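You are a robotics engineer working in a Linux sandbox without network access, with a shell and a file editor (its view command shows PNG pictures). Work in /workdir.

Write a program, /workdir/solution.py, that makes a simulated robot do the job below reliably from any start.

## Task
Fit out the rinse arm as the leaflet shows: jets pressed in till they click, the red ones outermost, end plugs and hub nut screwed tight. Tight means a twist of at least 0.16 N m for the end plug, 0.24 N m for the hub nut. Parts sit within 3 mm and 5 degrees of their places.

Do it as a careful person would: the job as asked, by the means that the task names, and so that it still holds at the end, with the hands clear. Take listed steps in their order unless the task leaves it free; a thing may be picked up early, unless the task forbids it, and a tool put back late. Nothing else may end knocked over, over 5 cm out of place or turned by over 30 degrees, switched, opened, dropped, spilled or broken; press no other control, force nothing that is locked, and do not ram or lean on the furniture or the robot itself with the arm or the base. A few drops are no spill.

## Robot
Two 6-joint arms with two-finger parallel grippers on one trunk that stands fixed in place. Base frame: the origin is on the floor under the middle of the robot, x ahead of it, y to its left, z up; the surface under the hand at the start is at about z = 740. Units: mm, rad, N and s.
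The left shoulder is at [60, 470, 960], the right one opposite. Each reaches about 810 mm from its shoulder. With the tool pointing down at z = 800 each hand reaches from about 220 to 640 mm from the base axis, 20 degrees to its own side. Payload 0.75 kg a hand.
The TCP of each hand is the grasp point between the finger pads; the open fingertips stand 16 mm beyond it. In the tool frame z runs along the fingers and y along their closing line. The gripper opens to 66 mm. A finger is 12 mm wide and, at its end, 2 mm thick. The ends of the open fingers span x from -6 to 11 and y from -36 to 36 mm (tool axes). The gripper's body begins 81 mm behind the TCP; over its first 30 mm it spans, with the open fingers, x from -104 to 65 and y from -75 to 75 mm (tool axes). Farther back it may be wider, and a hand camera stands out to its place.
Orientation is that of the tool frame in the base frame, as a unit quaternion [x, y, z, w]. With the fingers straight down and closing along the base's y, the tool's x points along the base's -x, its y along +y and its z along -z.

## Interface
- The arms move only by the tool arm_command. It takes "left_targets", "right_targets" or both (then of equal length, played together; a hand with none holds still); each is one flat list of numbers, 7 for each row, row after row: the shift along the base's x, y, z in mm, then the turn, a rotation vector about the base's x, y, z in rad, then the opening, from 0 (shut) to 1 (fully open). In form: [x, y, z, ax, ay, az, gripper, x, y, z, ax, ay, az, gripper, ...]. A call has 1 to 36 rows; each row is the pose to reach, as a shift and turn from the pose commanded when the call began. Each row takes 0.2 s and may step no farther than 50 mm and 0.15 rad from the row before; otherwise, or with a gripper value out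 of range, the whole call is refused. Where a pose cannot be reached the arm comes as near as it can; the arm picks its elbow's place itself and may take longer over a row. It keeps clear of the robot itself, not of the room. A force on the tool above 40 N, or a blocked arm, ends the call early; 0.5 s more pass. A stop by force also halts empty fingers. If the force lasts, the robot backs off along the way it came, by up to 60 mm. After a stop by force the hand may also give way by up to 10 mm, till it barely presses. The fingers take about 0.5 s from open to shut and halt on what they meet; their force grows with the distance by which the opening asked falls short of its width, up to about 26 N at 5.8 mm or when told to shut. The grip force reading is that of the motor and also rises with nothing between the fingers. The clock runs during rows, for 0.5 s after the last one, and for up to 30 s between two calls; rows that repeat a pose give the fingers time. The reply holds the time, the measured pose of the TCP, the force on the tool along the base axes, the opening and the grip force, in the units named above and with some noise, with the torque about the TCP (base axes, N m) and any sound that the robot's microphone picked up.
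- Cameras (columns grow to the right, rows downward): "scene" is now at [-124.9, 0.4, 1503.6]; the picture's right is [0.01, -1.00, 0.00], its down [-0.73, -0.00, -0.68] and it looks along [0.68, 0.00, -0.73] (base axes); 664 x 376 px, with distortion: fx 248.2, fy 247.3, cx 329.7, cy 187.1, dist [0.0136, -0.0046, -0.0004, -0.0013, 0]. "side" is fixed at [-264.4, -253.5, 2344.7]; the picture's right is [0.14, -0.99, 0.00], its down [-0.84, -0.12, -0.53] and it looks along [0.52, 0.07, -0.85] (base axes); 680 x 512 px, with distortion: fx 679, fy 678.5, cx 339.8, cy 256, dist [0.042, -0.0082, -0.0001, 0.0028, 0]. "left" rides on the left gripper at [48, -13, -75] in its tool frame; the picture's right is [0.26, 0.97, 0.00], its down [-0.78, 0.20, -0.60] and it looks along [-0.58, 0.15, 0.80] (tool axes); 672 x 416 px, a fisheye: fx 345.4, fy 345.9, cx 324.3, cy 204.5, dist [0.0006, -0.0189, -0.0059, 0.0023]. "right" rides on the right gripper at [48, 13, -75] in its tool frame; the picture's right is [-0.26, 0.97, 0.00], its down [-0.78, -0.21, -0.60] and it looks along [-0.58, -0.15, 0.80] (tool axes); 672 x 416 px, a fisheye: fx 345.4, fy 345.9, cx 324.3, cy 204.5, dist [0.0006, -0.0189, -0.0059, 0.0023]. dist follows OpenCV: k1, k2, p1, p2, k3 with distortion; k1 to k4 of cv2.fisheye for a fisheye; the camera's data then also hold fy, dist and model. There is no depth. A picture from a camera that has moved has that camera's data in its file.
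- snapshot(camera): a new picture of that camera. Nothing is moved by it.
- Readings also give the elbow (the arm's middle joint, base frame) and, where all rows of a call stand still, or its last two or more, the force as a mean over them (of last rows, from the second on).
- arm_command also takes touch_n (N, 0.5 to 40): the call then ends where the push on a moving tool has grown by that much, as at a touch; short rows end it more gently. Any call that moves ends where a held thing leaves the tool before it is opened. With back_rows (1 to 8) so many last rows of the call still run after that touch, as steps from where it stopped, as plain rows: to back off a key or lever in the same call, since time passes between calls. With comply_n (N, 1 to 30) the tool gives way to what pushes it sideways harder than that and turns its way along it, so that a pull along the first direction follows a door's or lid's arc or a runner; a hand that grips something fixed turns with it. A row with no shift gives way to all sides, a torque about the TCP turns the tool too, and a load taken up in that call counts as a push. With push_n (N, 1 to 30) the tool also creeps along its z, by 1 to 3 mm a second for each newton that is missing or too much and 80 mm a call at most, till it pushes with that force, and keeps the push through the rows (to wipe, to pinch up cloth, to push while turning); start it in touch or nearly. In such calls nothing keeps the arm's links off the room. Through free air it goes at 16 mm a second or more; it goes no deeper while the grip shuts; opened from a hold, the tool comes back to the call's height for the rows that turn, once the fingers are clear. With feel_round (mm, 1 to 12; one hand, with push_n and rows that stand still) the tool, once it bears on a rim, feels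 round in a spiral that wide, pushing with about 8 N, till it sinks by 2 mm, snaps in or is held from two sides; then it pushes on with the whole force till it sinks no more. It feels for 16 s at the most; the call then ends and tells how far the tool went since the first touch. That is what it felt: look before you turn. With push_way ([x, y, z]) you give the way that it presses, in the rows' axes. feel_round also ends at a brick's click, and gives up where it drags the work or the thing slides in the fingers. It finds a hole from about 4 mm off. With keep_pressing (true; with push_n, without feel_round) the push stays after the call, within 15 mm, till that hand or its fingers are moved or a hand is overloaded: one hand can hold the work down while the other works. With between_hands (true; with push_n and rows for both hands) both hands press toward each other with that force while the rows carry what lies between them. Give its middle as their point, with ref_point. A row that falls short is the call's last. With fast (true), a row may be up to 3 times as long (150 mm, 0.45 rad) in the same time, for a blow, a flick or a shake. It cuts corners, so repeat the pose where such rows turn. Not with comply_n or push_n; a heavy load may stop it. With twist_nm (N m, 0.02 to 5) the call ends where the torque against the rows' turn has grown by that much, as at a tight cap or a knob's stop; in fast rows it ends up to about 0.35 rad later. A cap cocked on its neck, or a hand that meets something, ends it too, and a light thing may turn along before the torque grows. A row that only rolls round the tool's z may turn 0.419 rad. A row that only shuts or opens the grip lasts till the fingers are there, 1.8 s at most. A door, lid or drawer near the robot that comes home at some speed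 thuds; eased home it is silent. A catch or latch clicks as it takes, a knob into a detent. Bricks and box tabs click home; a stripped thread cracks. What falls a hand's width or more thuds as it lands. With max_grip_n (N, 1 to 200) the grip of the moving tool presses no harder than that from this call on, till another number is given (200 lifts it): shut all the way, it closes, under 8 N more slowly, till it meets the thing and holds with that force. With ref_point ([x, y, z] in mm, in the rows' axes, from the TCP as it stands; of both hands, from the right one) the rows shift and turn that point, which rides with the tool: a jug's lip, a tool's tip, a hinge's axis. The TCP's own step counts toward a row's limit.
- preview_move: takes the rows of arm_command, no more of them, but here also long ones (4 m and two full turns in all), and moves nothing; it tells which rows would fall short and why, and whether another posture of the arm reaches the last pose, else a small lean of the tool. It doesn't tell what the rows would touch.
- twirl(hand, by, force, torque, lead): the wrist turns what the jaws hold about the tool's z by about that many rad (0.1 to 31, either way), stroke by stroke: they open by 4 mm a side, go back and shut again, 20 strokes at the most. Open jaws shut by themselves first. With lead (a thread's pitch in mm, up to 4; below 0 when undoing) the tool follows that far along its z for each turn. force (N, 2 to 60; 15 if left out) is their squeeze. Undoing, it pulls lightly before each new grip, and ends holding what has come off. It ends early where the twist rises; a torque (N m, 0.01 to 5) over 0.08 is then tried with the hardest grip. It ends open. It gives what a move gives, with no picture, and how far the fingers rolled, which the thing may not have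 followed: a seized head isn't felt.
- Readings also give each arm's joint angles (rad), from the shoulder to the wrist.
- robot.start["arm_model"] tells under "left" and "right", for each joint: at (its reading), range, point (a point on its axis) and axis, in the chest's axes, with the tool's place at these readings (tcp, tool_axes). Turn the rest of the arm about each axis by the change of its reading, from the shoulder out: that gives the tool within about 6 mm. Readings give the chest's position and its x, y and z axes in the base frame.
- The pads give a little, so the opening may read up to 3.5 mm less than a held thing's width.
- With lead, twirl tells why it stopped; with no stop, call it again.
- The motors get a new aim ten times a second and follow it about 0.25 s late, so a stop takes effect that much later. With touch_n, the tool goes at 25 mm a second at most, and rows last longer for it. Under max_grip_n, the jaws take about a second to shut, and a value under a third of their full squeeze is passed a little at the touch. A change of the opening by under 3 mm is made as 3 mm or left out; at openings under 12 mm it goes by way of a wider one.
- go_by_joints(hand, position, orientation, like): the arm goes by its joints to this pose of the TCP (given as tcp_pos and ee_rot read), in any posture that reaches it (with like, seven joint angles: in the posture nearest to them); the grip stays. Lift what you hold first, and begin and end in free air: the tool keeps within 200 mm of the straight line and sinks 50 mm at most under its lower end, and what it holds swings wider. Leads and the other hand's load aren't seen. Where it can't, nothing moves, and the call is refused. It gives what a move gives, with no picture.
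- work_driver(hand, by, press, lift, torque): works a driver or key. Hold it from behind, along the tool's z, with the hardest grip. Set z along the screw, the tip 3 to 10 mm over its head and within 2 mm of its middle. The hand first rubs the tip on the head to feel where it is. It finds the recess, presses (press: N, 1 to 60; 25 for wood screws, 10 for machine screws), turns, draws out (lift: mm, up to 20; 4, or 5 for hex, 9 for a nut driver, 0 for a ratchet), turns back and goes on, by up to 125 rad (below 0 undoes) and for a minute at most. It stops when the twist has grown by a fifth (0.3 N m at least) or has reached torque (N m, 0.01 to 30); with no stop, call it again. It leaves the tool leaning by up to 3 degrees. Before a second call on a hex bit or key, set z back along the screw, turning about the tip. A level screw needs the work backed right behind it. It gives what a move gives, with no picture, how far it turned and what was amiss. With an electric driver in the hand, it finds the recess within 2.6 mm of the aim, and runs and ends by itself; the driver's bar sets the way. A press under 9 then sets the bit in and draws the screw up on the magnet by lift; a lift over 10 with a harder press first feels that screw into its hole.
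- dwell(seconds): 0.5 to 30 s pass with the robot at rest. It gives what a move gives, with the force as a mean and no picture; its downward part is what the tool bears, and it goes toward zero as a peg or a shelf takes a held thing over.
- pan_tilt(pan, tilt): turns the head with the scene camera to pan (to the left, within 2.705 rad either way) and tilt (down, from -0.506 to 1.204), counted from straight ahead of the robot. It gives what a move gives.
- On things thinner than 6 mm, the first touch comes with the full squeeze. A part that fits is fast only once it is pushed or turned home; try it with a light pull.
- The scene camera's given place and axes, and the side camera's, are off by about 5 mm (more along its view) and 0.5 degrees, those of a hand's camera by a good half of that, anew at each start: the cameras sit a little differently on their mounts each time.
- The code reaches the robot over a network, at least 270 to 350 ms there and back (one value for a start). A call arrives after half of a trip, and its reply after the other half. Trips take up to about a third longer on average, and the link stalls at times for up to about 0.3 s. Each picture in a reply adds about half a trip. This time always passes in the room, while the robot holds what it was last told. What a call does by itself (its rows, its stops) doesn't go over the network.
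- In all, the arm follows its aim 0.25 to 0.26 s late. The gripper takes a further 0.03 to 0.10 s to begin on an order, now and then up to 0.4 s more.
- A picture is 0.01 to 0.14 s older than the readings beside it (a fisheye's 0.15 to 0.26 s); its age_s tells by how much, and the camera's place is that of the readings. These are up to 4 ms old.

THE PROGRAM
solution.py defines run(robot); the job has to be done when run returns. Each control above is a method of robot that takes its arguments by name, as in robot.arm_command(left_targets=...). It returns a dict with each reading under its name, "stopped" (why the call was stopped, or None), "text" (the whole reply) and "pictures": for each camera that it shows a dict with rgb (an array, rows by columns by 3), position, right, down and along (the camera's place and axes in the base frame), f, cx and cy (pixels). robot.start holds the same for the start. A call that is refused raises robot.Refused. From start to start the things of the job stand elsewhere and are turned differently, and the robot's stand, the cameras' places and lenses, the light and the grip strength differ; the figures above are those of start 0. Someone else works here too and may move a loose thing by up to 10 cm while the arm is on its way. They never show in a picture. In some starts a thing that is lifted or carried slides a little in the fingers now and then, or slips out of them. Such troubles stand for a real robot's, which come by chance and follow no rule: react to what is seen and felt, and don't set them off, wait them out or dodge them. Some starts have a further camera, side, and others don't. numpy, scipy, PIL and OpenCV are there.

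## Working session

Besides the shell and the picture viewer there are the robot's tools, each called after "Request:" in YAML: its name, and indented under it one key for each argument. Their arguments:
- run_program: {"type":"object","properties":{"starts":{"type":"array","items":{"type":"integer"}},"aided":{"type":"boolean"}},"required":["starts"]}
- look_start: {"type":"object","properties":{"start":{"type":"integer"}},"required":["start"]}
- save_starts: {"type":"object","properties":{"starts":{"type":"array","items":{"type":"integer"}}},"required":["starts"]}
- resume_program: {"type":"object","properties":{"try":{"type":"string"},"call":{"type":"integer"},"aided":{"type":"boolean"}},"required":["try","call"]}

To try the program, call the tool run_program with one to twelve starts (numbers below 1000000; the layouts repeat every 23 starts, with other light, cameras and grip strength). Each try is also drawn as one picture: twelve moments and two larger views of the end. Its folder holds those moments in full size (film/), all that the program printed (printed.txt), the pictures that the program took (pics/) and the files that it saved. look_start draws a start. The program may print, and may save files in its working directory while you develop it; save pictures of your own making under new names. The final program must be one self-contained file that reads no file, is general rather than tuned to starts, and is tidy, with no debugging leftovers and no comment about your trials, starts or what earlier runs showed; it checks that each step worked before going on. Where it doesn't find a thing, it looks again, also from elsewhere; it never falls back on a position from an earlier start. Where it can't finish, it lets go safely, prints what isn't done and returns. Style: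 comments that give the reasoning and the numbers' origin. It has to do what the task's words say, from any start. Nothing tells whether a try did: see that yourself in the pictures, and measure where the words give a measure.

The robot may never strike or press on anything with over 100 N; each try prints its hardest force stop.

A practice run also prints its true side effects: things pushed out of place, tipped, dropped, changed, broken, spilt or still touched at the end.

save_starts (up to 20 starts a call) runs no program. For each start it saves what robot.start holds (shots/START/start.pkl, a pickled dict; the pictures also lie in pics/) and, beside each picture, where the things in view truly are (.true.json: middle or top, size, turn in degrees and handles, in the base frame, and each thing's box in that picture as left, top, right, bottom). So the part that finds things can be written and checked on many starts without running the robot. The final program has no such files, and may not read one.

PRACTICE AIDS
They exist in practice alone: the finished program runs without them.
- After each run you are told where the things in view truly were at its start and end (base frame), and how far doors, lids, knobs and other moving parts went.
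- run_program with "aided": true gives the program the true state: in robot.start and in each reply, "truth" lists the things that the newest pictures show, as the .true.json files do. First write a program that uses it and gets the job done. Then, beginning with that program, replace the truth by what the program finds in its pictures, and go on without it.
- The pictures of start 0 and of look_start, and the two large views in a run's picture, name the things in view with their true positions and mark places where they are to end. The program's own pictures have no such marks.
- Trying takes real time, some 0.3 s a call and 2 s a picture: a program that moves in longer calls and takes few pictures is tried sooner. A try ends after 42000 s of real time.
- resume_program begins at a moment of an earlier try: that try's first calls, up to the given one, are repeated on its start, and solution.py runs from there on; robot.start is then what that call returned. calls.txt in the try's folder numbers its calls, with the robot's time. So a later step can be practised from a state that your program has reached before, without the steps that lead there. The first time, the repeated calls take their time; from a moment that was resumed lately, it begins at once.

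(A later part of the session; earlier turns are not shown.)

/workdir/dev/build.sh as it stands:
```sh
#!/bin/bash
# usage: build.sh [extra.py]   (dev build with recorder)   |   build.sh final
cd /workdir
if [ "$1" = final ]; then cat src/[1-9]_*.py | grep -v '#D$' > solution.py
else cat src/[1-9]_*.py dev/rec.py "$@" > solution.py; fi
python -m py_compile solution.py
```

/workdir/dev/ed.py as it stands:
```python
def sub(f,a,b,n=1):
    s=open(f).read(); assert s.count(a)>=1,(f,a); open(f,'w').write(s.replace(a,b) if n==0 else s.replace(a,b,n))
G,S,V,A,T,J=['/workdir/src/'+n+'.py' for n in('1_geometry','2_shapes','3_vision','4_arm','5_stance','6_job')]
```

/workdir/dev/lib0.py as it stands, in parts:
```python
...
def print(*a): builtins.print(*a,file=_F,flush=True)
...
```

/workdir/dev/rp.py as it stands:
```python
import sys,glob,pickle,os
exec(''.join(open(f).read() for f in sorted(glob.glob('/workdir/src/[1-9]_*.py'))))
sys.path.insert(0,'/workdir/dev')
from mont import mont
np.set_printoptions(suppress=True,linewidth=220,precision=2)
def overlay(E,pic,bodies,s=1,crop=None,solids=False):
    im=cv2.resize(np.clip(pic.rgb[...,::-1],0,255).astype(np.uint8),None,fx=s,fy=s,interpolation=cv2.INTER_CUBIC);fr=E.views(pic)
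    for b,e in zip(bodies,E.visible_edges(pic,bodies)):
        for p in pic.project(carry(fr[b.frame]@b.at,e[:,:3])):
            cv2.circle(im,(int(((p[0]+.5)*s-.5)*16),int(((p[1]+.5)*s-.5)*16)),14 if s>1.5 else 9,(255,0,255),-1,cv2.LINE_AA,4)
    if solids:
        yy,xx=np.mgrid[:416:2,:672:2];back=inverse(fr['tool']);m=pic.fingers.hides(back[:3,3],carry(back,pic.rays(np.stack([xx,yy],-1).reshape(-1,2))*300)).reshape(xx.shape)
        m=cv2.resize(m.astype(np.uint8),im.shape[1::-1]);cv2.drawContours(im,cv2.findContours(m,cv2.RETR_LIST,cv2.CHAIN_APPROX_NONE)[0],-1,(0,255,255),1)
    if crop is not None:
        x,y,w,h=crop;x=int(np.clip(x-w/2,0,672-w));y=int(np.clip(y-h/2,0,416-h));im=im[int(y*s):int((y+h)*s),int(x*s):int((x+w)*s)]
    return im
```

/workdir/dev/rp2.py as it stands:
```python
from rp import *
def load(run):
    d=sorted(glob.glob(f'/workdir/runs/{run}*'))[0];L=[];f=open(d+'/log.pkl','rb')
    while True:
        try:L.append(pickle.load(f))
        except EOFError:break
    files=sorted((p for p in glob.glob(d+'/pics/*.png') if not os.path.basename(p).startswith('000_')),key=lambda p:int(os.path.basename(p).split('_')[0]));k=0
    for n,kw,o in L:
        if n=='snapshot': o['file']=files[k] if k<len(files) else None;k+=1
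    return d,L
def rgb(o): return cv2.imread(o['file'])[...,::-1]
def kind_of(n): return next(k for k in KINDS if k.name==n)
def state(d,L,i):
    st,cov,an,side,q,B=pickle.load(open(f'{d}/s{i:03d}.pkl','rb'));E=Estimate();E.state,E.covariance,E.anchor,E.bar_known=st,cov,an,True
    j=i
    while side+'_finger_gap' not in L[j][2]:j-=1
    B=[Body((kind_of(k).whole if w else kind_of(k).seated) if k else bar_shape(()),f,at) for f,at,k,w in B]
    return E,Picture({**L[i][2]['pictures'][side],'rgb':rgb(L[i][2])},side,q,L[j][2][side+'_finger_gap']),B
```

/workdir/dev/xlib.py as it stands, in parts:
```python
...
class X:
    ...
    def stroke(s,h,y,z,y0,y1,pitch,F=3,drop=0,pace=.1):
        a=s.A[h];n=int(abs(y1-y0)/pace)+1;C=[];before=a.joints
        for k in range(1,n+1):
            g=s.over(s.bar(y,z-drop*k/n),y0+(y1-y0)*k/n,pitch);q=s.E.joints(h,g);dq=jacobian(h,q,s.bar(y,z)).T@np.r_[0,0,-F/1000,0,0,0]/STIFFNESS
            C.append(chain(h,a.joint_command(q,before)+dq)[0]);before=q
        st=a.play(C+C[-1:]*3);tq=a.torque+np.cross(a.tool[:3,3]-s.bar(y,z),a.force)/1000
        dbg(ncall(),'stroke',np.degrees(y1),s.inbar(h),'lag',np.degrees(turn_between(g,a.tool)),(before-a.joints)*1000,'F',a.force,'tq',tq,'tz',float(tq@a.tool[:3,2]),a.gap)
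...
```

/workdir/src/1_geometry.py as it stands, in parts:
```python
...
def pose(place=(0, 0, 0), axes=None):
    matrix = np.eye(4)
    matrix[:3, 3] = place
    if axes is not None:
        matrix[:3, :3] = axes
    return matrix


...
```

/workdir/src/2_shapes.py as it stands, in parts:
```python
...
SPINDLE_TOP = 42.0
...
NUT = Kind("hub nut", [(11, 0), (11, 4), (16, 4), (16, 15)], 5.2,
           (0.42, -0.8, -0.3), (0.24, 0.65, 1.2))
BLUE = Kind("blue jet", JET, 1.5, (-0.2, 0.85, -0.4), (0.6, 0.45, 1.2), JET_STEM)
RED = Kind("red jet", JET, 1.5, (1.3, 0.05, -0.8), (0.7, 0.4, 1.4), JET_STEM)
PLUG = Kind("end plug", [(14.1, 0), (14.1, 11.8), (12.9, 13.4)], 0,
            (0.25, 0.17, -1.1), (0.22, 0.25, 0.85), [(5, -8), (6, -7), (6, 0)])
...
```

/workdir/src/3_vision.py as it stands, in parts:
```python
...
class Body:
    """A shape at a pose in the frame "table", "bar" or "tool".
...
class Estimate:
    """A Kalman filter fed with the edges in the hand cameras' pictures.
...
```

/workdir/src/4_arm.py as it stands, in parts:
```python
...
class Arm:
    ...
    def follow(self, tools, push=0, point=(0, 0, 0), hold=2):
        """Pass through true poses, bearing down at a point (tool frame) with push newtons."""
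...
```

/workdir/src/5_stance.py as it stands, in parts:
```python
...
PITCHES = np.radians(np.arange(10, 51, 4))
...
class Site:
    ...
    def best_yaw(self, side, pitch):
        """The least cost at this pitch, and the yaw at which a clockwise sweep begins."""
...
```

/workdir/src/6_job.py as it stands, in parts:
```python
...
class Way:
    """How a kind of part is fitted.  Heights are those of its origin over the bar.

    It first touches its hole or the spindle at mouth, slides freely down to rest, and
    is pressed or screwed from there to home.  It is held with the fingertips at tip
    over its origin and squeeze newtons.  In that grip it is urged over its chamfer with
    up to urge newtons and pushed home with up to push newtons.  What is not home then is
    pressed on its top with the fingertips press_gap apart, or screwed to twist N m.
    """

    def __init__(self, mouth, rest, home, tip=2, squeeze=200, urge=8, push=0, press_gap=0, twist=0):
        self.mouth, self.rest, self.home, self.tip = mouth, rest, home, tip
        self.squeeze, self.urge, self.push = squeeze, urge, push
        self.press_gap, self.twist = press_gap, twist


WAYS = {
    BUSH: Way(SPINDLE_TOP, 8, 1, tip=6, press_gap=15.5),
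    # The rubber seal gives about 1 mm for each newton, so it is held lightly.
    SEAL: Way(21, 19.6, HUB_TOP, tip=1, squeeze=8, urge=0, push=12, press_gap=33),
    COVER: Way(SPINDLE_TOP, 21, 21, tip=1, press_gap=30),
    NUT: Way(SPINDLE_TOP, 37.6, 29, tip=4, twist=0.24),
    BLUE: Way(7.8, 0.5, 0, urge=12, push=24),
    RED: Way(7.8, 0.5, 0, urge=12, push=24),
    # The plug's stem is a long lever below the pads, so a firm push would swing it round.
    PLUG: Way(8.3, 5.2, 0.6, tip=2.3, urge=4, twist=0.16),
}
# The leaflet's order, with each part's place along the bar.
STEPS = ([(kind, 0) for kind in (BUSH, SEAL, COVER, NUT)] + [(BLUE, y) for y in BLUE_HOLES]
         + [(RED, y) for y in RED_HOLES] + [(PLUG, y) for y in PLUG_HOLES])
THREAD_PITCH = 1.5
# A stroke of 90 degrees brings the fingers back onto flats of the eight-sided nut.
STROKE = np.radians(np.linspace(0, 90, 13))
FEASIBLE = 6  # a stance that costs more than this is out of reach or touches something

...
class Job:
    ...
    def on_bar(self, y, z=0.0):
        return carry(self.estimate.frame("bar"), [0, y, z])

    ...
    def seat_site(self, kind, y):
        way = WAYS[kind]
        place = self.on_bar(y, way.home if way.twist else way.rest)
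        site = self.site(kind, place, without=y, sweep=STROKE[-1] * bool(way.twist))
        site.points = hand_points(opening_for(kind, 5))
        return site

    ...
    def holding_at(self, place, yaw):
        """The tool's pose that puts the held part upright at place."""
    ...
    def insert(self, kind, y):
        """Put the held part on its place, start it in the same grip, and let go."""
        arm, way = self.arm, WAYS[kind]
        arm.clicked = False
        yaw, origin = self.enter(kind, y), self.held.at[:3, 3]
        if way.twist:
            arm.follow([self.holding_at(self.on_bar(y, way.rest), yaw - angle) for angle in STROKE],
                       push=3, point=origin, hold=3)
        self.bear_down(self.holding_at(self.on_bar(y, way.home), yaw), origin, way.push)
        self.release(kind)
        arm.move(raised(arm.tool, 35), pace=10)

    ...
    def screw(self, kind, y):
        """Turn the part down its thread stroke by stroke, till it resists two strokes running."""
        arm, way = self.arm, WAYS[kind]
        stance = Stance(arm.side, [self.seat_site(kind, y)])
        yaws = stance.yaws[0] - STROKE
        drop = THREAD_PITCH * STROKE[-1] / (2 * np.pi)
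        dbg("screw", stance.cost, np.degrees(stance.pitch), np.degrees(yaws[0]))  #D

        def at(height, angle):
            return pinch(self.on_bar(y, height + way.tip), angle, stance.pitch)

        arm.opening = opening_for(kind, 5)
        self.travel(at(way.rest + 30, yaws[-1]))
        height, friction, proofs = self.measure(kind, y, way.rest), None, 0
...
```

```bash
cd /workdir/dev; cat > t36.py <<'E'
from rp2 import *
np.set_printoptions(suppress=True,linewidth=220,precision=2)
for dx in (0,8):
  j=Job.__new__(Job);j.estimate=Estimate();j.estimate.state[36:]=585+dx,-150-dx,774,0;j.loose=[]
  j.fitted=[Body(k.seated,'bar',pose([0,y,WAYS[k].home])) for k,y in STEPS[:-1]]
  for kind,y,side in((PLUG,187,'left'),(PLUG,187,'right'),(RED,135,'right'),(RED,135,'left'),(BLUE,95,'right')):
    for sw in ((90,60,45) if kind is PLUG else (0,)):
        s=j.seat_site(kind,y);s.sweep=np.radians(sw)
        print(dx,kind.name,side,sw,np.array([min(s.best_yaw(side,p)[0],99) for p in PITCHES[4:]]))
print(np.degrees(PITCHES[4:]))
E
python t36.py
```

```text
0 end plug left 90 [33.07 28.25 23.07  8.03  3.01  2.15  4.35]
0 end plug left 60 [21.42  3.32  0.63  0.27  0.69  2.15  4.35]
0 end plug left 45 [10.    1.6   0.32  0.18  0.69  2.15  4.35]
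0 end plug right 90 [99.   87.5  76.68 68.55 62.96 59.94 59.77]
0 end plug right 60 [73.79 59.4  48.71 41.51 37.54 33.23 14.44]
0 end plug right 45 [67.58 53.28 42.95 36.35 33.2  11.58  4.09]
0 red jet right 0 [22.2   3.06  1.42  0.87  0.4   0.3   0.27]
0 red jet left 0 [37.31 27.9   9.12  1.06  0.25  0.23  0.21]
0 blue jet right 0 [0.74 0.59 0.3  0.19 0.14 0.13 0.09]
8 end plug left 90 [44.28 37.47 33.06 30.91 18.45  9.34  5.39]
8 end plug left 60 [29.08 23.51  4.22  0.78  0.4   1.59  3.57]
8 end plug left 45 [26.    9.97  1.57  0.33  0.4   1.59  3.57]
8 end plug right 90 [99.   87.99 77.12 68.94 63.31 60.25 59.95]
8 end plug right 60 [74.23 59.78 49.03 41.76 37.74 34.81 14.89]
8 end plug right 45 [68.   53.63 43.23 36.57 33.36 12.05  4.31]
8 red jet right 0 [22.72  3.44  1.44  0.82  0.41  0.32  0.23]
8 red jet left 0 [49.67 37.11 29.21  9.04  1.12  0.35  0.32]
8 blue jet right 0 [0.82 0.61 0.32 0.21 0.14 0.12 0.09]
[26. 30. 34. 38. 42. 46. 50.]
```

```bash
cd /workdir/dev; cat > e1tmp.py <<'E'
from ed import *
sub(J,'''    pressed on its top with the fingertips press_gap apart, or screwed to twist N m.
    """

    def __init__(self, mouth, rest, home, tip=2, squeeze=200, urge=8, push=0, press_gap=0, twist=0):
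        self.mouth, self.rest, self.home, self.tip = mouth, rest, home, tip
        self.squeeze, self.urge, self.push = squeeze, urge, push
        self.press_gap, self.twist = press_gap, twist
''','''    pressed on its top with the fingertips press_gap apart, or screwed to twist N m in
    strokes of so many degrees.
    """

    def __init__(self, mouth, rest, home, tip=2, squeeze=200, urge=8, push=0, press_gap=0,
                 twist=0, stroke=0):
        self.mouth, self.rest, self.home, self.tip = mouth, rest, home, tip
        self.squeeze, self.urge, self.push, self.press_gap = squeeze, urge, push, press_gap
        self.twist, self.stroke = twist, np.radians(np.arange(0, stroke + 1, 7.5))
''')
sub(J,'''    NUT: Way(SPINDLE_TOP, 37.6, 29, tip=4, twist=0.24),
''','''    # A stroke of 90 degrees brings the fingers back onto flats of the eight-sided nut.
    NUT: Way(SPINDLE_TOP, 37.6, 29, tip=4, twist=0.24, stroke=90),
''')
sub(J,'''    # The plug's stem is a long lever below the pads, so a firm push would swing it round.
    PLUG: Way(8.3, 5.2, 0.6, tip=2.3, urge=4, twist=0.16),
''','''    # The plug's stem is a long lever below the pads, so a firm push would swing it round.
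    # The bar's far end is nearly out of reach, which leaves room for short strokes only.
    PLUG: Way(8.3, 5.2, 0.6, tip=2.3, urge=4, twist=0.16, stroke=60),
''')
sub(J,'''# A stroke of 90 degrees brings the fingers back onto flats of the eight-sided nut.
STROKE = np.radians(np.linspace(0, 90, 13))
FEASIBLE''','FEASIBLE')
sub(J,"sweep=STROKE[-1] * bool(way.twist))","sweep=way.stroke[-1])")
sub(J,'''            arm.follow([self.holding_at(self.on_bar(y, way.rest), yaw - angle) for angle in STROKE],
                       push=3, point=origin, hold=3)
''','''            stroke = [self.holding_at(self.on_bar(y, way.rest), angle) for angle in yaw - way.stroke]
            arm.follow(stroke, push=3, point=origin, hold=3)
''')
sub(J,"stance.yaws[0] - STROKE","stance.yaws[0] - way.stroke")
sub(J,"THREAD_PITCH * STROKE[-1]","THREAD_PITCH * way.stroke[-1]")
E
python e1tmp.py; rm e1tmp.py; grep -n STROKE ../src/*.py; ./build.sh
```

```text
(no output)
```

Request:
run_program:
  starts: [216,217,218,219,220,221,222,223,224,225,226,227]

```text
start 216: the program ran to its end; ended at 2212 s after 1224 calls; force stops 0; side effects: none; picture: runs/039_start216/film.png
truly, at the start (base frame, mm): bearing bush middle [432.0, 93.0, 750.0], turned -70.0 degrees; hub seal middle [674.0, 144.0, 744.0], turned -100.0 degrees; hub cover middle [704.0, -496.0, 744.0], turned -52.0 degrees; red drive jet middle [466.0, -88.0, 760.0], turned -96.0 degrees; blue fan jet middle [471.0, -43.0, 760.0], turned -96.0 degrees; blue fan jet middle [462.0, -133.0, 760.0], turned -96.0 degrees; blue fan jet middle [332.0, -174.0, 760.0], turned -68.0 degrees; blue fan jet middle [315.0, -132.0, 760.0], turned -68.0 degrees; red drive jet middle [349.0, -215.0, 760.0], turned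 -68.0 degrees; end plug middle [477.0, 12.0, 759.0], turned -96.0 degrees; end plug middle [370.0, -266.0, 759.0], turned -68.0 degrees; hub nut middle [654.0, -412.0, 747.0], turned -90.0 degrees; right jet rack middle [343.0, -201.0, 748.0], turned -68.0 degrees; left jet rack middle [469.0, -58.0, 748.0], turned -96.0 degrees; rinse arm middle [585.0, -150.0, 785.0], turned -90.0 degrees
truly, at the end (base frame, mm): bearing bush middle [584.0, -150.0, 785.0], turned -126.0 degrees; hub seal middle [584.0, -150.0, 789.0], turned 158.0 degrees; hub cover middle [584.0, -149.0, 799.0], turned -14.0 degrees; red drive jet middle [584.0, -14.0, 779.0], turned -116.0 degrees; blue fan jet middle [584.0, -54.0, 779.0], turned -161.0 degrees; blue fan jet middle [584.0, -94.0, 779.0], turned -118.0 degrees; blue fan jet middle [584.0, -204.0, 779.0], turned -127.0 degrees; blue fan jet middle [584.0, -244.0, 779.0], turned -52.0 degrees; red drive jet middle [584.0, -284.0, 779.0], turned -40.0 degrees; end plug middle [584.0, 38.0, 777.0], turned -25.0 degrees; end plug middle [584.0, -336.0, 777.0], turned -104.0 degrees; hub nut middle [584.0, -149.0, 810.0], turned -7.0 degrees; right jet rack middle [344.0, -203.0, 748.0], turned -68.0 degrees
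TROUBLE 34 bearing bush the bearing bush is not where it was thought to be
TROUBLE 734 red jet the red jet has turned in the fingers
The rinse arm is fitted out.

start 217: the program ran to its end; ended at 1059 s after 486 calls; force stops 0; side effects: none; picture: runs/039_start217/film.png
truly, at the start (base frame, mm): bearing bush middle [519.0, 122.0, 750.0], turned -115.0 degrees; hub seal middle [701.0, 159.0, 744.0], turned -86.0 degrees; hub cover middle [693.0, -482.0, 744.0], turned -87.0 degrees; red drive jet middle [495.0, -42.0, 760.0], turned -82.0 degrees; blue fan jet middle [489.0, 2.0, 760.0], turned -82.0 degrees; blue fan jet middle [502.0, -87.0, 760.0], turned -82.0 degrees; blue fan jet middle [373.0, -202.0, 760.0], turned -82.0 degrees; blue fan jet middle [367.0, -158.0, 760.0], turned -82.0 degrees; red drive jet middle [379.0, -247.0, 760.0], turned -82.0 degrees; end plug middle [481.0, 57.0, 759.0], turned -82.0 degrees; end plug middle [386.0, -301.0, 759.0], turned -82.0 degrees; hub nut middle [566.0, -437.0, 747.0], turned -111.0 degrees; left jet rack middle [491.0, -13.0, 748.0], turned -82.0 degrees; right jet rack middle [377.0, -232.0, 748.0], turned -82.0 degrees; rinse arm middle [585.0, -150.0, 785.0], turned -90.0 degrees
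truly, at the end (base frame, mm): bearing bush middle [584.0, -151.0, 785.0], turned -145.0 degrees; hub seal middle [583.0, -151.0, 789.0], turned 169.0 degrees; hub cover middle [585.0, -150.0, 799.0], turned -55.0 degrees; red drive jet middle [495.0, -42.0, 760.0], turned -82.0 degrees; blue fan jet middle [489.0, 2.0, 760.0], turned -82.0 degrees; blue fan jet middle [502.0, -87.0, 760.0], turned -82.0 degrees; blue fan jet middle [373.0, -202.0, 760.0], turned -82.0 degrees; blue fan jet middle [367.0, -158.0, 760.0], turned -82.0 degrees; red drive jet middle [379.0, -247.0, 760.0], turned -82.0 degrees; end plug middle [481.0, 57.0, 759.0], turned -82.0 degrees; end plug middle [386.0, -301.0, 759.0], turned -82.0 degrees; hub nut middle [585.0, -150.0, 810.0], turned 95.0 degrees; right jet rack middle [377.0, -232.0, 748.0], turned -82.0 degrees; rinse arm middle [585.0, -150.0, 785.0], turned -90.0 degrees
TROUBLE 243 hub nut  the held thing left the tool; the commanded pose 
TROUBLE 303 hub nut the hub nut is not on its place
TROUBLE 347 hub nut no hub nut is to be seen
TROUBLE 392 hub nut no hub nut is to be seen
TROUBLE 437 hub nut no hub nut is to be seen
TROUBLE 482 hub nut no hub nut is to be seen
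Stopped because no hub nut is to be seen.
Not fitted: hub nut, blue jet, blue jet, blue jet, blue jet, red jet, red jet, end plug, end plug

start 218: the program ran to its end; ended at 2171 s after 1151 calls; force stops 0; side effects: none; picture: runs/039_start218/film.png
truly, at the start (base frame, mm): bearing bush middle [511.0, 62.0, 750.0], turned -105.0 degrees; hub seal middle [707.0, 163.0, 744.0], turned -110.0 degrees; hub cover middle [761.0, -424.0, 744.0], turned -121.0 degrees; red drive jet middle [414.0, 20.0, 760.0], turned -97.0 degrees; blue fan jet middle [419.0, 65.0, 760.0], turned -97.0 degrees; blue fan jet middle [408.0, -24.0, 760.0], turned -97.0 degrees; blue fan jet middle [488.0, -349.0, 760.0], turned -95.0 degrees; blue fan jet middle [492.0, -304.0, 760.0], turned -95.0 degrees; red drive jet middle [484.0, -394.0, 760.0], turned -95.0 degrees; end plug middle [426.0, 119.0, 759.0], turned -97.0 degrees; end plug middle [479.0, -449.0, 759.0], turned -95.0 degrees; hub nut middle [665.0, -442.0, 747.0], turned -128.0 degrees; left jet rack middle [417.0, 50.0, 748.0], turned -97.0 degrees; right jet rack middle [485.0, -379.0, 748.0], turned -95.0 degrees; rinse arm middle [585.0, -150.0, 785.0], turned -90.0 degrees
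truly, at the end (base frame, mm): hub seal middle [584.0, -149.0, 789.0], turned -166.0 degrees; hub cover middle [584.0, -149.0, 799.0], turned -116.0 degrees; red drive jet middle [585.0, -14.0, 779.0], turned -170.0 degrees; blue fan jet middle [585.0, -54.0, 779.0], turned -160.0 degrees; blue fan jet middle [585.0, -94.0, 779.0], turned -131.0 degrees; blue fan jet middle [585.0, -204.0, 779.0], turned -108.0 degrees; blue fan jet middle [585.0, -244.0, 779.0], turned -59.0 degrees; red drive jet middle [585.0, -284.0, 779.0], turned -49.0 degrees; end plug middle [585.0, 38.0, 777.0], turned -30.0 degrees; end plug middle [585.0, -336.0, 777.0], turned -10.0 degrees; hub nut middle [585.0, -149.0, 810.0], turned -68.0 degrees; right jet rack middle [485.0, -379.0, 748.0], turned -95.0 degrees
The rinse arm is fitted out.

start 219: the program ran to its end; ended at 2368 s after 1274 calls; force stops 0; side effects: none; picture: runs/039_start219/film.png
truly, at the start (base frame, mm): bearing bush middle [516.0, 127.0, 750.0], turned -125.0 degrees; hub seal middle [613.0, 141.0, 744.0], turned -105.0 degrees; hub cover middle [680.0, -503.0, 744.0], turned -123.0 degrees; red drive jet middle [396.0, -74.0, 760.0], turned -97.0 degrees; blue fan jet middle [401.0, -29.0, 760.0], turned -97.0 degrees; blue fan jet middle [391.0, -119.0, 760.0], turned -97.0 degrees; blue fan jet middle [417.0, -274.0, 760.0], turned -118.0 degrees; blue fan jet middle [438.0, -234.0, 760.0], turned -118.0 degrees; red drive jet middle [395.0, -313.0, 760.0], turned -118.0 degrees; end plug middle [408.0, 25.0, 759.0], turned -97.0 degrees; end plug middle [369.0, -362.0, 759.0], turned -118.0 degrees; hub nut middle [509.0, -416.0, 747.0], turned -93.0 degrees; right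 jet rack middle [402.0, -300.0, 748.0], turned -118.0 degrees; rinse arm middle [585.0, -150.0, 785.0], turned -90.0 degrees; left jet rack middle [400.0, -44.0, 748.0], turned -97.0 degrees
truly, at the end (base frame, mm): bearing bush middle [584.0, -150.0, 785.0], turned -130.0 degrees; hub seal middle [584.0, -151.0, 789.0], turned -108.0 degrees; hub cover middle [585.0, -149.0, 799.0], turned -90.0 degrees; red drive jet middle [585.0, -15.0, 779.0], turned -95.0 degrees; blue fan jet middle [585.0, -55.0, 779.0], turned -178.0 degrees; blue fan jet middle [585.0, -95.0, 779.0], turned -121.0 degrees; blue fan jet middle [585.0, -205.0, 779.0], turned -158.0 degrees; blue fan jet middle [585.0, -245.0, 779.0], turned -84.0 degrees; red drive jet middle [585.0, -285.0, 779.0], turned -76.0 degrees; end plug middle [585.0, 37.0, 777.0], turned -21.0 degrees; end plug middle [584.0, -337.0, 777.0], turned -40.0 degrees; hub nut middle [585.0, -150.0, 810.0], turned -7.0 degrees; right jet rack middle [402.0, -301.0, 748.0], turned -119.0 degrees
TROUBLE 60 bearing bush the bearing bush is not where it was thought to be
TROUBLE 246 hub seal the hub seal does not go home
The rinse arm is fitted out.

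start 220: the program ran to its end; ended at 2120 s after 1128 calls; force stops 0; side effects: none; picture: runs/039_start220/film.png
truly, at the start (base frame, mm): bearing bush middle [443.0, 110.0, 750.0], turned -116.0 degrees; hub seal middle [524.0, 125.0, 744.0], turned -130.0 degrees; hub cover middle [680.0, -431.0, 744.0], turned -63.0 degrees; red drive jet middle [365.0, -110.0, 760.0], turned -63.0 degrees; blue fan jet middle [344.0, -71.0, 760.0], turned -63.0 degrees; blue fan jet middle [386.0, -150.0, 760.0], turned -63.0 degrees; blue fan jet middle [435.0, -330.0, 760.0], turned -73.0 degrees; blue fan jet middle [422.0, -287.0, 760.0], turned -73.0 degrees; red drive jet middle [448.0, -373.0, 760.0], turned -73.0 degrees; end plug middle [319.0, -22.0, 759.0], turned -63.0 degrees; end plug middle [464.0, -426.0, 759.0], turned -73.0 degrees; hub nut middle [558.0, -459.0, 747.0], turned -121.0 degrees; left jet rack middle [351.0, -84.0, 748.0], turned -63.0 degrees; right jet rack middle [444.0, -359.0, 748.0], turned -73.0 degrees; rinse arm middle [585.0, -150.0, 785.0], turned -90.0 degrees
truly, at the end (base frame, mm): bearing bush middle [585.0, -149.0, 785.0], turned -167.0 degrees; hub seal middle [584.0, -150.0, 788.0], turned -167.0 degrees; hub cover middle [585.0, -149.0, 799.0], turned -34.0 degrees; red drive jet middle [585.0, -14.0, 779.0], turned -64.0 degrees; blue fan jet middle [585.0, -54.0, 779.0], turned -70.0 degrees; blue fan jet middle [585.0, -94.0, 779.0], turned -169.0 degrees; blue fan jet middle [585.0, -204.0, 779.0], turned -100.0 degrees; blue fan jet middle [585.0, -244.0, 779.0], turned -33.0 degrees; red drive jet middle [585.0, -284.0, 779.0], turned -22.0 degrees; end plug middle [585.0,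 38.0, 777.0], turned 22.0 degrees; end plug middle [585.0, -336.0, 777.0], turned -80.0 degrees; hub nut middle [585.0, -149.0, 810.0], turned -22.0 degrees; right jet rack middle [445.0, -358.0, 748.0], turned -73.0 degrees; left jet rack middle [350.0, -84.0, 748.0], turned -63.0 degrees
The rinse arm is fitted out.

start 221: the program ran to its end; ended at 2222 s after 1186 calls; force stops 0; side effects: none; picture: runs/039_start221/film.png
truly, at the start (base frame, mm): bearing bush middle [547.0, 119.0, 750.0], turned -64.0 degrees; hub seal middle [708.0, 182.0, 744.0], turned -111.0 degrees; hub cover middle [655.0, -489.0, 744.0], turned -126.0 degrees; red drive jet middle [380.0, -91.0, 760.0], turned -111.0 degrees; blue fan jet middle [396.0, -49.0, 760.0], turned -111.0 degrees; blue fan jet middle [363.0, -133.0, 760.0], turned -111.0 degrees; blue fan jet middle [484.0, -299.0, 760.0], turned -103.0 degrees; blue fan jet middle [495.0, -256.0, 760.0], turned -103.0 degrees; red drive jet middle [474.0, -343.0, 760.0], turned -103.0 degrees; end plug middle [416.0, 2.0, 759.0], turned -111.0 degrees; end plug middle [462.0, -397.0, 759.0], turned -103.0 degrees; hub nut middle [553.0, -490.0, 747.0], turned -62.0 degrees; left jet rack middle [391.0, -63.0, 748.0], turned -111.0 degrees; right jet rack middle [478.0, -329.0, 748.0], turned -103.0 degrees; rinse arm middle [585.0, -150.0, 785.0], turned -90.0 degrees
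truly, at the end (base frame, mm): bearing bush middle [585.0, -151.0, 785.0], turned -141.0 degrees; hub seal middle [584.0, -150.0, 789.0], turned -138.0 degrees; hub cover middle [585.0, -150.0, 799.0], turned -106.0 degrees; red drive jet middle [585.0, -15.0, 779.0], turned -115.0 degrees; blue fan jet middle [585.0, -55.0, 779.0], turned 171.0 degrees; blue fan jet middle [585.0, -205.0, 779.0], turned -84.0 degrees; blue fan jet middle [585.0, -245.0, 779.0], turned -141.0 degrees; blue fan jet middle [585.0, -95.0, 779.0], turned -113.0 degrees; red drive jet middle [585.0, -285.0, 779.0], turned -58.0 degrees; end plug middle [585.0, 37.0, 777.0], turned -39.0 degrees; end plug middle [584.0, -337.0, 777.0], turned -27.0 degrees; hub nut middle [585.0, -150.0, 810.0], turned 43.0 degrees; right jet rack middle [478.0, -326.0, 748.0], turned -103.0 degrees
TROUBLE 198 hub cover the hub cover is not where it was thought to be
The rinse arm is fitted out.

start 222: the program ran to its end; ended at 2204 s after 1182 calls; force stops 0; side effects: none; picture: runs/039_start222/film.png
truly, at the start (base frame, mm): bearing bush middle [542.0, 207.0, 750.0], turned -85.0 degrees; hub seal middle [610.0, 209.0, 744.0], turned -126.0 degrees; hub cover middle [712.0, -435.0, 744.0], turned -78.0 degrees; red drive jet middle [464.0, 46.0, 760.0], turned -56.0 degrees; blue fan jet middle [439.0, 84.0, 760.0], turned -56.0 degrees; blue fan jet middle [489.0, 9.0, 760.0], turned -56.0 degrees; blue fan jet middle [500.0, -340.0, 760.0], turned -87.0 degrees; blue fan jet middle [497.0, -295.0, 760.0], turned -87.0 degrees; red drive jet middle [502.0, -385.0, 760.0], turned -87.0 degrees; end plug middle [409.0, 129.0, 759.0], turned -56.0 degrees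; end plug middle [505.0, -440.0, 759.0], turned -87.0 degrees; hub nut middle [435.0, -381.0, 747.0], turned -98.0 degrees; left jet rack middle [448.0, 71.0, 748.0], turned -56.0 degrees; right jet rack middle [501.0, -370.0, 748.0], turned -87.0 degrees; rinse arm middle [585.0, -150.0, 785.0], turned -90.0 degrees
truly, at the end (base frame, mm): bearing bush middle [584.0, -150.0, 785.0], turned -117.0 degrees; hub seal middle [584.0, -150.0, 789.0], turned -158.0 degrees; hub cover middle [585.0, -149.0, 799.0], turned -42.0 degrees; red drive jet middle [585.0, -14.0, 779.0], turned -64.0 degrees; blue fan jet middle [585.0, -54.0, 779.0], turned -79.0 degrees; blue fan jet middle [585.0, -94.0, 779.0], turned -147.0 degrees; blue fan jet middle [585.0, -204.0, 779.0], turned -97.0 degrees; blue fan jet middle [585.0, -244.0, 779.0], turned -51.0 degrees; red drive jet middle [585.0, -284.0, 779.0], turned -19.0 degrees; end plug middle [585.0, 38.0, 777.0], turned 11.0 degrees; end plug middle [585.0, -336.0, 777.0], turned -20.0 degrees; hub nut middle [585.0, -149.0, 810.0], turned -8.0 degrees; right jet rack middle [501.0, -371.0, 748.0], turned -87.0 degrees
TROUBLE 140 hub seal the hub seal is not where it was thought to be
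The rinse arm is fitted out.

start 223: the program ran to its end; ended at 2254 s after 1195 calls; force stops 0; side effects: none; picture: runs/039_start223/film.png
truly, at the start (base frame, mm): bearing bush middle [445.0, 85.0, 750.0], turned -84.0 degrees; hub seal middle [535.0, 146.0, 744.0], turned -84.0 degrees; hub cover middle [729.0, -485.0, 744.0], turned -91.0 degrees; red drive jet middle [370.0, -92.0, 760.0], turned -63.0 degrees; blue fan jet middle [350.0, -52.0, 760.0], turned -63.0 degrees; blue fan jet middle [391.0, -133.0, 760.0], turned -63.0 degrees; blue fan jet middle [389.0, -258.0, 760.0], turned -106.0 degrees; blue fan jet middle [402.0, -215.0, 760.0], turned -106.0 degrees; red drive jet middle [377.0, -302.0, 760.0], turned -106.0 degrees; end plug middle [325.0, -3.0, 759.0], turned -63.0 degrees; end plug middle [362.0, -355.0, 759.0], turned -106.0 degrees; hub nut middle [469.0, -436.0, 747.0], turned -108.0 degrees; left jet rack middle [357.0, -66.0, 748.0], turned -63.0 degrees; right jet rack middle [381.0, -287.0, 748.0], turned -106.0 degrees; rinse arm middle [585.0, -150.0, 785.0], turned -90.0 degrees
truly, at the end (base frame, mm): bearing bush middle [584.0, -150.0, 785.0], turned -87.0 degrees; hub seal middle [583.0, -150.0, 789.0], turned -115.0 degrees; hub cover middle [585.0, -150.0, 799.0], turned -74.0 degrees; red drive jet middle [584.0, -14.0, 779.0], turned -137.0 degrees; blue fan jet middle [584.0, -54.0, 779.0], turned -75.0 degrees; blue fan jet middle [584.0, -94.0, 779.0], turned -161.0 degrees; blue fan jet middle [584.0, -204.0, 779.0], turned -151.0 degrees; blue fan jet middle [584.0, -244.0, 779.0], turned -82.0 degrees; red drive jet middle [584.0, -284.0, 779.0], turned -49.0 degrees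; end plug middle [584.0, 38.0, 777.0], turned 21.0 degrees; end plug middle [584.0, -336.0, 777.0], turned -54.0 degrees; hub nut middle [584.0, -149.0, 810.0], turned -8.0 degrees; right jet rack middle [381.0, -287.0, 748.0], turned -106.0 degrees
The rinse arm is fitted out.

start 224: the program ran to its end; ended at 2166 s after 1195 calls; force stops 0; side effects: none; picture: runs/039_start224/film.png
truly, at the start (base frame, mm): bearing bush middle [466.0, 152.0, 750.0], turned -81.0 degrees; hub seal middle [585.0, 176.0, 744.0], turned -120.0 degrees; hub cover middle [675.0, -441.0, 744.0], turned -103.0 degrees; red drive jet middle [448.0, -75.0, 760.0], turned -81.0 degrees; blue fan jet middle [441.0, -30.0, 760.0], turned -81.0 degrees; blue fan jet middle [456.0, -119.0, 760.0], turned -81.0 degrees; blue fan jet middle [340.0, -198.0, 760.0], turned -93.0 degrees; blue fan jet middle [342.0, -153.0, 760.0], turned -93.0 degrees; red drive jet middle [337.0, -243.0, 760.0], turned -93.0 degrees; end plug middle [432.0, 24.0, 759.0], turned -81.0 degrees; end plug middle [334.0, -298.0, 759.0], turned -93.0 degrees; hub nut middle [555.0, -489.0, 747.0], turned -70.0 degrees; right jet rack middle [338.0, -228.0, 748.0], turned -93.0 degrees; rinse arm middle [585.0, -150.0, 785.0], turned -90.0 degrees; left jet rack middle [443.0, -45.0, 748.0], turned -81.0 degrees; leaflet middle [784.0, -126.0, 873.0], turned -105.0 degrees
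truly, at the end (base frame, mm): hub seal middle [584.0, -150.0, 789.0], turned -150.0 degrees; hub cover middle [584.0, -149.0, 799.0], turned -75.0 degrees; red drive jet middle [584.0, -14.0, 779.0], turned -83.0 degrees; blue fan jet middle [584.0, -54.0, 779.0], turned -153.0 degrees; blue fan jet middle [584.0, -94.0, 779.0], turned -172.0 degrees; end plug middle [584.0, 38.0, 777.0], turned -13.0 degrees; end plug middle [584.0, -336.0, 777.0], turned -33.0 degrees; hub nut middle [584.0, -149.0, 810.0], turned 38.0 degrees; right jet rack middle [338.0, -229.0, 748.0], turned -93.0 degrees
The rinse arm is fitted out.

start 225: the program ran to its end; ended at 2298 s after 1257 calls; force stops 0; side effects: none; picture: runs/039_start225/film.png
truly, at the start (base frame, mm): bearing bush middle [467.0, 178.0, 750.0], turned -92.0 degrees; hub seal middle [529.0, 148.0, 744.0], turned -61.0 degrees; hub cover middle [713.0, -467.0, 744.0], turned -64.0 degrees; red drive jet middle [373.0, -41.0, 760.0], turned -91.0 degrees; blue fan jet middle [373.0, 4.0, 760.0], turned -91.0 degrees; blue fan jet middle [372.0, -86.0, 760.0], turned -91.0 degrees; blue fan jet middle [408.0, -263.0, 760.0], turned -56.0 degrees; blue fan jet middle [383.0, -225.0, 760.0], turned -56.0 degrees; red drive jet middle [433.0, -300.0, 760.0], turned -56.0 degrees; end plug middle [374.0, 59.0, 759.0], turned -91.0 degrees; end plug middle [464.0, -345.0, 759.0], turned -56.0 degrees; hub nut middle [583.0, -509.0, 747.0], turned -104.0 degrees; right jet rack middle [425.0, -287.0, 748.0], turned -56.0 degrees; left jet rack middle [373.0, -11.0, 748.0], turned -91.0 degrees; rinse arm middle [585.0, -150.0, 785.0], turned -90.0 degrees
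truly, at the end (base frame, mm): bearing bush middle [584.0, -151.0, 785.0], turned -152.0 degrees; hub seal middle [584.0, -151.0, 789.0], turned -94.0 degrees; hub cover middle [585.0, -151.0, 799.0], turned -32.0 degrees; red drive jet middle [585.0, -15.0, 779.0], turned -95.0 degrees; blue fan jet middle [585.0, -55.0, 779.0], turned -131.0 degrees; blue fan jet middle [585.0, -95.0, 779.0], turned -119.0 degrees; blue fan jet middle [585.0, -245.0, 779.0], turned -21.0 degrees; blue fan jet middle [585.0, -205.0, 779.0], turned -12.0 degrees; red drive jet middle [585.0, -285.0, 779.0], turned -23.0 degrees; end plug middle [585.0, 37.0, 777.0], turned -15.0 degrees; end plug middle [585.0, -337.0, 777.0], turned 10.0 degrees; hub nut middle [585.0, -150.0, 810.0], turned -21.0 degrees; right jet rack middle [426.0, -287.0, 748.0], turned -56.0 degrees
TROUBLE 664 blue jet the blue jet has turned in the fingers
The rinse arm is fitted out.

start 226: the program ran to its end; ended at 2274 s after 1205 calls; force stops 0; side effects: none; picture: runs/039_start226/film.png
truly, at the start (base frame, mm): bearing bush middle [562.0, 123.0, 750.0], turned -63.0 degrees; hub seal middle [682.0, 178.0, 744.0], turned -80.0 degrees; hub cover middle [634.0, -455.0, 744.0], turned -78.0 degrees; red drive jet middle [458.0, 33.0, 760.0], turned -72.0 degrees; blue fan jet middle [444.0, 76.0, 760.0], turned -72.0 degrees; blue fan jet middle [471.0, -10.0, 760.0], turned -72.0 degrees; blue fan jet middle [467.0, -209.0, 760.0], turned -114.0 degrees; blue fan jet middle [485.0, -168.0, 760.0], turned -114.0 degrees; red drive jet middle [449.0, -250.0, 760.0], turned -114.0 degrees; end plug middle [428.0, 129.0, 759.0], turned -72.0 degrees; end plug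 middle [426.0, -300.0, 759.0], turned -114.0 degrees; hub nut middle [481.0, -382.0, 747.0], turned -81.0 degrees; left jet rack middle [449.0, 62.0, 748.0], turned -72.0 degrees; right jet rack middle [455.0, -236.0, 748.0], turned -114.0 degrees; rinse arm middle [585.0, -150.0, 785.0], turned -90.0 degrees
truly, at the end (base frame, mm): bearing bush middle [585.0, -150.0, 785.0], turned -88.0 degrees; hub seal middle [584.0, -150.0, 789.0], turned -174.0 degrees; hub cover middle [585.0, -150.0, 799.0], turned -45.0 degrees; red drive jet middle [585.0, -15.0, 779.0], turned -85.0 degrees; blue fan jet middle [585.0, -55.0, 779.0], turned -145.0 degrees; blue fan jet middle [585.0, -95.0, 779.0], turned -166.0 degrees; blue fan jet middle [585.0, -205.0, 779.0], turned -134.0 degrees; blue fan jet middle [585.0, -245.0, 779.0], turned -108.0 degrees; red drive jet middle [585.0, -285.0, 779.0], turned -85.0 degrees; end plug middle [586.0, 37.0, 777.0], turned -73.0 degrees; end plug middle [585.0, -337.0, 777.0], turned -51.0 degrees; hub nut middle [585.0, -150.0, 810.0], turned 13.0 degrees; right jet rack middle [455.0, -236.0, 748.0], turned -114.0 degrees
TROUBLE 63 bearing bush the bearing bush is not where it was thought to be
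The rinse arm is fitted out.

start 227: the program ran to its end; ended at 2340 s after 1206 calls; force stops 0; side effects: none; picture: runs/039_start227/film.png
truly, at the start (base frame, mm): bearing bush middle [495.0, 172.0, 750.0], turned -85.0 degrees; hub seal middle [575.0, 212.0, 744.0], turned -61.0 degrees; hub cover middle [717.0, -384.0, 744.0], turned -82.0 degrees; red drive jet middle [466.0, -128.0, 760.0], turned -92.0 degrees; blue fan jet middle [468.0, -83.0, 760.0], turned -92.0 degrees; blue fan jet middle [464.0, -173.0, 760.0], turned -92.0 degrees; blue fan jet middle [351.0, -206.0, 760.0], turned -88.0 degrees; blue fan jet middle [349.0, -161.0, 760.0], turned -88.0 degrees; red drive jet middle [352.0, -250.0, 760.0], turned -88.0 degrees; end plug middle [470.0, -28.0, 759.0], turned -92.0 degrees; end plug middle [354.0, -305.0, 759.0], turned -88.0 degrees; hub nut middle [681.0, -469.0, 747.0], turned -62.0 degrees; right jet rack middle [352.0, -236.0, 748.0], turned -88.0 degrees; rinse arm middle [585.0, -150.0, 785.0], turned -90.0 degrees; left jet rack middle [467.0, -98.0, 748.0], turned -92.0 degrees
truly, at the end (base frame, mm): hub seal middle [584.0, -150.0, 789.0], turned -136.0 degrees; hub cover middle [585.0, -150.0, 799.0], turned -60.0 degrees; red drive jet middle [585.0, -14.0, 779.0], turned -90.0 degrees; blue fan jet middle [585.0, -54.0, 779.0], turned -158.0 degrees; blue fan jet middle [585.0, -94.0, 779.0], turned -113.0 degrees; blue fan jet middle [585.0, -204.0, 779.0], turned -135.0 degrees; blue fan jet middle [585.0, -244.0, 779.0], turned -78.0 degrees; red drive jet middle [585.0, -284.0, 779.0], turned -46.0 degrees; end plug middle [585.0, 38.0, 777.0], turned -26.0 degrees; end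 plug middle [585.0, -336.0, 777.0], turned -126.0 degrees; hub nut middle [585.0, -149.0, 810.0], turned -8.0 degrees; right jet rack middle [351.0, -236.0, 748.0], turned -88.0 degrees
TROUBLE 114 hub seal the hub seal is not where it was thought to be
The rinse arm is fitted out.
```

```bash
cd /workdir/dev; sed -n '/STEP hub nut/,/no hub nut/p' /workdir/runs/039_start217/log.txt | grep -v survey | cut -c1-160 | head -60
```

```text
=== STEP hub nut 0 440.1
stance right 0.23 26.0 [38.03 76.08] [ 559.02 -443.55  736.38]
233 table [ -18.2 -285.9   -0.1] lean[0. 0.]  sup 0.90/527 moved [ 0.99  1.44 -0.05]
235 table [ -18.3 -285.9    0.3] lean[0. 0.]  sup 0.94/638 moved [-0.07 -0.05  0.41]
   approach [0.77 0.51 0.62]
239 table [ -18.4 -286.2    0.3] lean[0. 0.]  sup 0.96/756 moved [-0.09 -0.28 -0.04]
   gap 29.9
   >> 243 stopped in row 7 (right hand): the held thing left the tool; the commanded pose is now the measured one
!!! TROUBLE stopped in row 7 (right hand): the held thing left the tool; the commanded pose is now the measured one
CHECKPOINT 243
=== STEP hub nut 0 464.5
   spot hub nut [ 538.82 -406.09  736.61] 0.85 216 False 0
   spot hub nut [ 539.26 -408.87  736.78] 0.88 274 False 1
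   spot end plug [ 545.76 -241.47  752.9 ] 0.45 76 True 0
   spot hub nut [ 536.11 -400.27  736.9 ] 0.85 104 False 1
stance right 0.24 26.0 [47.28 76.1 ] [ 539.17 -408.82  736.92]
269 table [ -36.2 -252.1   -1.1] lean[0. 0.]  sup 0.84/517 moved [ 2.29  0.87 -1.08]
271 table [ -36.4 -252.    -1.6] lean[0. 0.]  sup 0.83/637 moved [-0.18  0.08 -0.46]
   approach [-0.97  0.11 -1.25]
279 table [ -36.3 -252.1   -1.7] lean[0. 0.]  sup 0.81/749 moved [ 0.07 -0.14 -0.13]
   gap 28.8
284 held [ 6.1 -0.3 22.3] lean[-0.8 -0.1]  sup 0.82/577 moved [-1.06 -0.31  0.38]
286 held [ 6.1 -0.2 22.4] lean[0.3 0.2]  sup 0.81/576 0.40/242 moved [-0.    0.14  0.13]
296 held [ 6.2 -0.2 22.3] lean[0.3 0.2]  sup 0.80/577 0.45/273 moved [ 0.07 -0.04 -0.09]
   entered? nut 25 [ 0.12 -0.64 37.95] True [ 0.22 -0.2  -2.14]
screw 0.14 26.0 76.08
303 bar [ 0.2 -0.2 24.7] lean[0.4 0.2]  sup 0.78/607 0.79/641 moved [  0.23  -0.22 -12.88]
!!! TROUBLE the hub nut is not on its place
CHECKPOINT 303
=== STEP hub nut 0 582.5
308 bar [ 0.1 -0.  24.8] lean[0.4 0.3]  sup 0.80/605 0.84/397 moved [  0.08  -0.05 -12.81]
   spot end plug [ 546.86 -238.69  753.01] 0.42 77 True 0
!!! TROUBLE no hub nut is to be seen
=== STEP hub nut 0 695.4
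353 bar [ 0.1 -0.  24.9] lean[0.5 0.2]  sup 0.81/611 0.80/412 moved [  0.11  -0.04 -12.74]
   spot end plug [ 546.02 -239.88  753.37] 0.44 76 True 0
   spot blue jet [499.53 -92.01 753.53] 0.89 53 False 1
!!! TROUBLE no hub nut is to be seen
=== STEP hub nut 0 813.3
398 bar [ 0.1  0.  24.8] lean[0.3 0.3]  sup 0.80/606 0.81/402 moved [  0.13   0.03 -12.81]
!!! TROUBLE no hub nut is to be seen
=== STEP hub nut 0 931.4
443 bar [ 0.1  0.  24.9] lean[0.7 0.1]  sup 0.78/604 0.87/404 moved [  0.07   0.02 -12.72]
   spot red jet [493.19 -47.21 754.05] 0.88 56 False 1
!!! TROUBLE no hub nut is to be seen
```

```bash
cd /workdir/dev; python st.py 039 | cut -c1-170 | grep -v "snaps\|^  \(seal\|cove\|bush\|blu\|red\).*slid[^!]*$"
```

```text
== 039_start216
  bush0 cost 0.21 tries0 minsup0.0 !!the bearing bush is not where it was thought to be
  seal0 cost 0.02 tries2 minsup0.75
  nut0 cost 0.22 tries1 minsup0.85 strokes5 [0.26 0.39] [-0.08  0.34  0.49]
  red135 cost 0.93 tries2 minsup0.86 !!the red jet has turned in the fingers
  plug-187 cost 0.22 tries1 minsup0.88 strokes2 [0.15 0.25 0.14] [0.38]
  plug187 cost 0.47 tries1 minsup0.87 strokes4 [0.11 0.11 0.25] [0.28]
== 039_start217
  nut0 cost 0.23 tries0 minsup0.9 243 stopped in row 7 (right hand): the held thing left the t !!stopped in row 7 (right hand): the held thing left
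  nut0 cost 0.24 tries1 minsup0.78 !!the hub nut is not on its place
  nut0 cost tries0 minsup0.8 !!no hub nut is to be seen
  nut0 cost tries0 minsup0.81 !!no hub nut is to be seen
  nut0 cost tries0 minsup0.8 !!no hub nut is to be seen
  nut0 cost tries0 minsup0.78 !!no hub nut is to be seen
== 039_start218
  nut0 cost 0.17 tries2 minsup0.85 strokes5 [0.11 0.17 0.41] [-0.04  0.24  0.48]
  plug-187 cost 0.19 tries1 minsup0.89 strokes2 [0.06 0.22 0.28] [0.33]
  plug187 cost 0.57 tries1 minsup0.81 strokes4 [0.16 0.2  0.26] [0.19 0.51]
== 039_start219
  bush0 cost 0.06 tries0 minsup0.0 !!the bearing bush is not where it was thought to be
  seal0 cost 0.03 tries1 minsup0.73 !!the hub seal does not go home
  seal0 cost tries0 minsup0.7
  nut0 cost 0.31 tries1 minsup0.87 strokes5 [0.25 0.43] [-0.15  0.32  0.4 ]
  blu-55 cost 0.13 tries2 minsup0.84 snap16
  blu-95 cost 0.1 tries2 minsup0.87 snap12
  plug-187 cost 0.25 tries1 minsup0.91 strokes3 [0.15 0.22 0.21] [0.44]
  plug187 cost 0.56 tries1 minsup0.73 strokes5 [0.09 0.17 0.28] [0.49]
== 039_start220
  nut0 cost 0.23 tries1 minsup0.85 strokes5 [0.1  0.23 0.52] [-0.05  0.33  0.54]
  blu55 cost 0.86 tries1 minsup0.63 snap12
  plug-187 cost 0.21 tries1 minsup0.9 strokes2 [0.11 0.21 0.28] [0.39]
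  plug187 cost 0.49 tries2 minsup0.85 strokes5 [0.15 0.19 0.27] [0.36]
== 039_start221
  cove0 cost 0.01 tries0 minsup0.02 !!the hub cover is not where it was thought to be
  nut0 cost 0.24 tries1 minsup0.87 strokes5 [0.23 0.42] [-0.05  0.43]
  plug-187 cost 0.2 tries1 minsup0.92 strokes2 [0.09 0.15 0.25] [0.26 0.27]
  plug187 cost 0.49 tries1 minsup0.84 slid [-2. -0. -0.] strokes5 [0.15 0.24 0.29] [0.44]
== 039_start222
  seal0 cost 0.02 tries0 minsup0.0 !!the hub seal is not where it was thought to be
  nut0 cost 0.33 tries1 minsup0.86 slid [0. 0. 2.] strokes5 [0.24 0.36 0.45] [-0.04  0.01  0.41]
  plug-187 cost 0.16 tries1 minsup0.89 strokes3 [0.03 0.16 0.29] [0.3]
  plug187 cost 0.56 tries1 minsup0.88 strokes5 [0.12 0.13 0.31] [0.27]
== 039_start223
  nut0 cost 0.3 tries2 minsup0.84 strokes6 [0.13 0.36 0.5 ] [-0.15  0.04  0.58]
  plug-187 cost 0.27 tries1 minsup0.87 strokes2 [0.17 0.16 0.35] [0.41]
  plug187 cost 0.5 tries1 minsup0.81 slid [ 2.  0. -1.] strokes5 [0.12 0.23 0.35] [0.43]
== 039_start224
  nut0 cost 0.27 tries1 minsup0.86 slid [1. 0. 2.] strokes5 [0.14 0.4 ] [-0.07  0.33  0.44]
  plug-187 cost 0.26 tries1 minsup0.83 strokes2 [0.06 0.15 0.39] [0.49]
  plug187 cost 0.58 tries1 minsup0.78 strokes5 [0.11 0.24 0.25] [0.3]
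== 039_start225
  nut0 cost 0.25 tries1 minsup0.82 strokes5 [0.2  0.37 0.34] [0.2  0.34 0.37]
  blu95 cost 0.48 tries1 minsup0.84 !!the blue jet has turned in the fingers
  plug-187 cost 0.19 tries1 minsup0.82 strokes2 [0.19 0.23 0.31] [0.32]
  plug187 cost 0.49 tries1 minsup0.84 strokes6 [0.18 0.15 0.29] [0.2  0.25 0.34]
== 039_start226
  bush0 cost 0.02 tries0 minsup0.0 slid [-2.  0. -1.] !!the bearing bush is not where it was thought to be
  nut0 cost 0.3 tries1 minsup0.82 strokes5 [0.12 0.22 0.35] [0.51]
  plug-187 cost 0.19 tries1 minsup0.89 strokes2 [0.1  0.12 0.24] [0.14 0.22 0.31]
  plug187 cost 0.48 tries1 minsup0.8 strokes5 [0.17 0.21 0.23] [0.2  0.33]
== 039_start227
  seal0 cost tries0 minsup0.0 !!the hub seal is not where it was thought to be
  seal0 cost 0.02 tries2 minsup0.75
  nut0 cost 0.17 tries1 minsup0.82 strokes5 [0.27 0.48] [0.04 0.37 0.61]
  blu55 cost 0.84 tries2 minsup0.71 snap16
  plug-187 cost 0.25 tries1 minsup0.91 strokes2 [0.02 0.08 0.26] [0.13 0.22 0.33]
  plug187 cost 0.47 tries2 minsup0.78 strokes4 [0.   0.05 0.27] [0.33]
```

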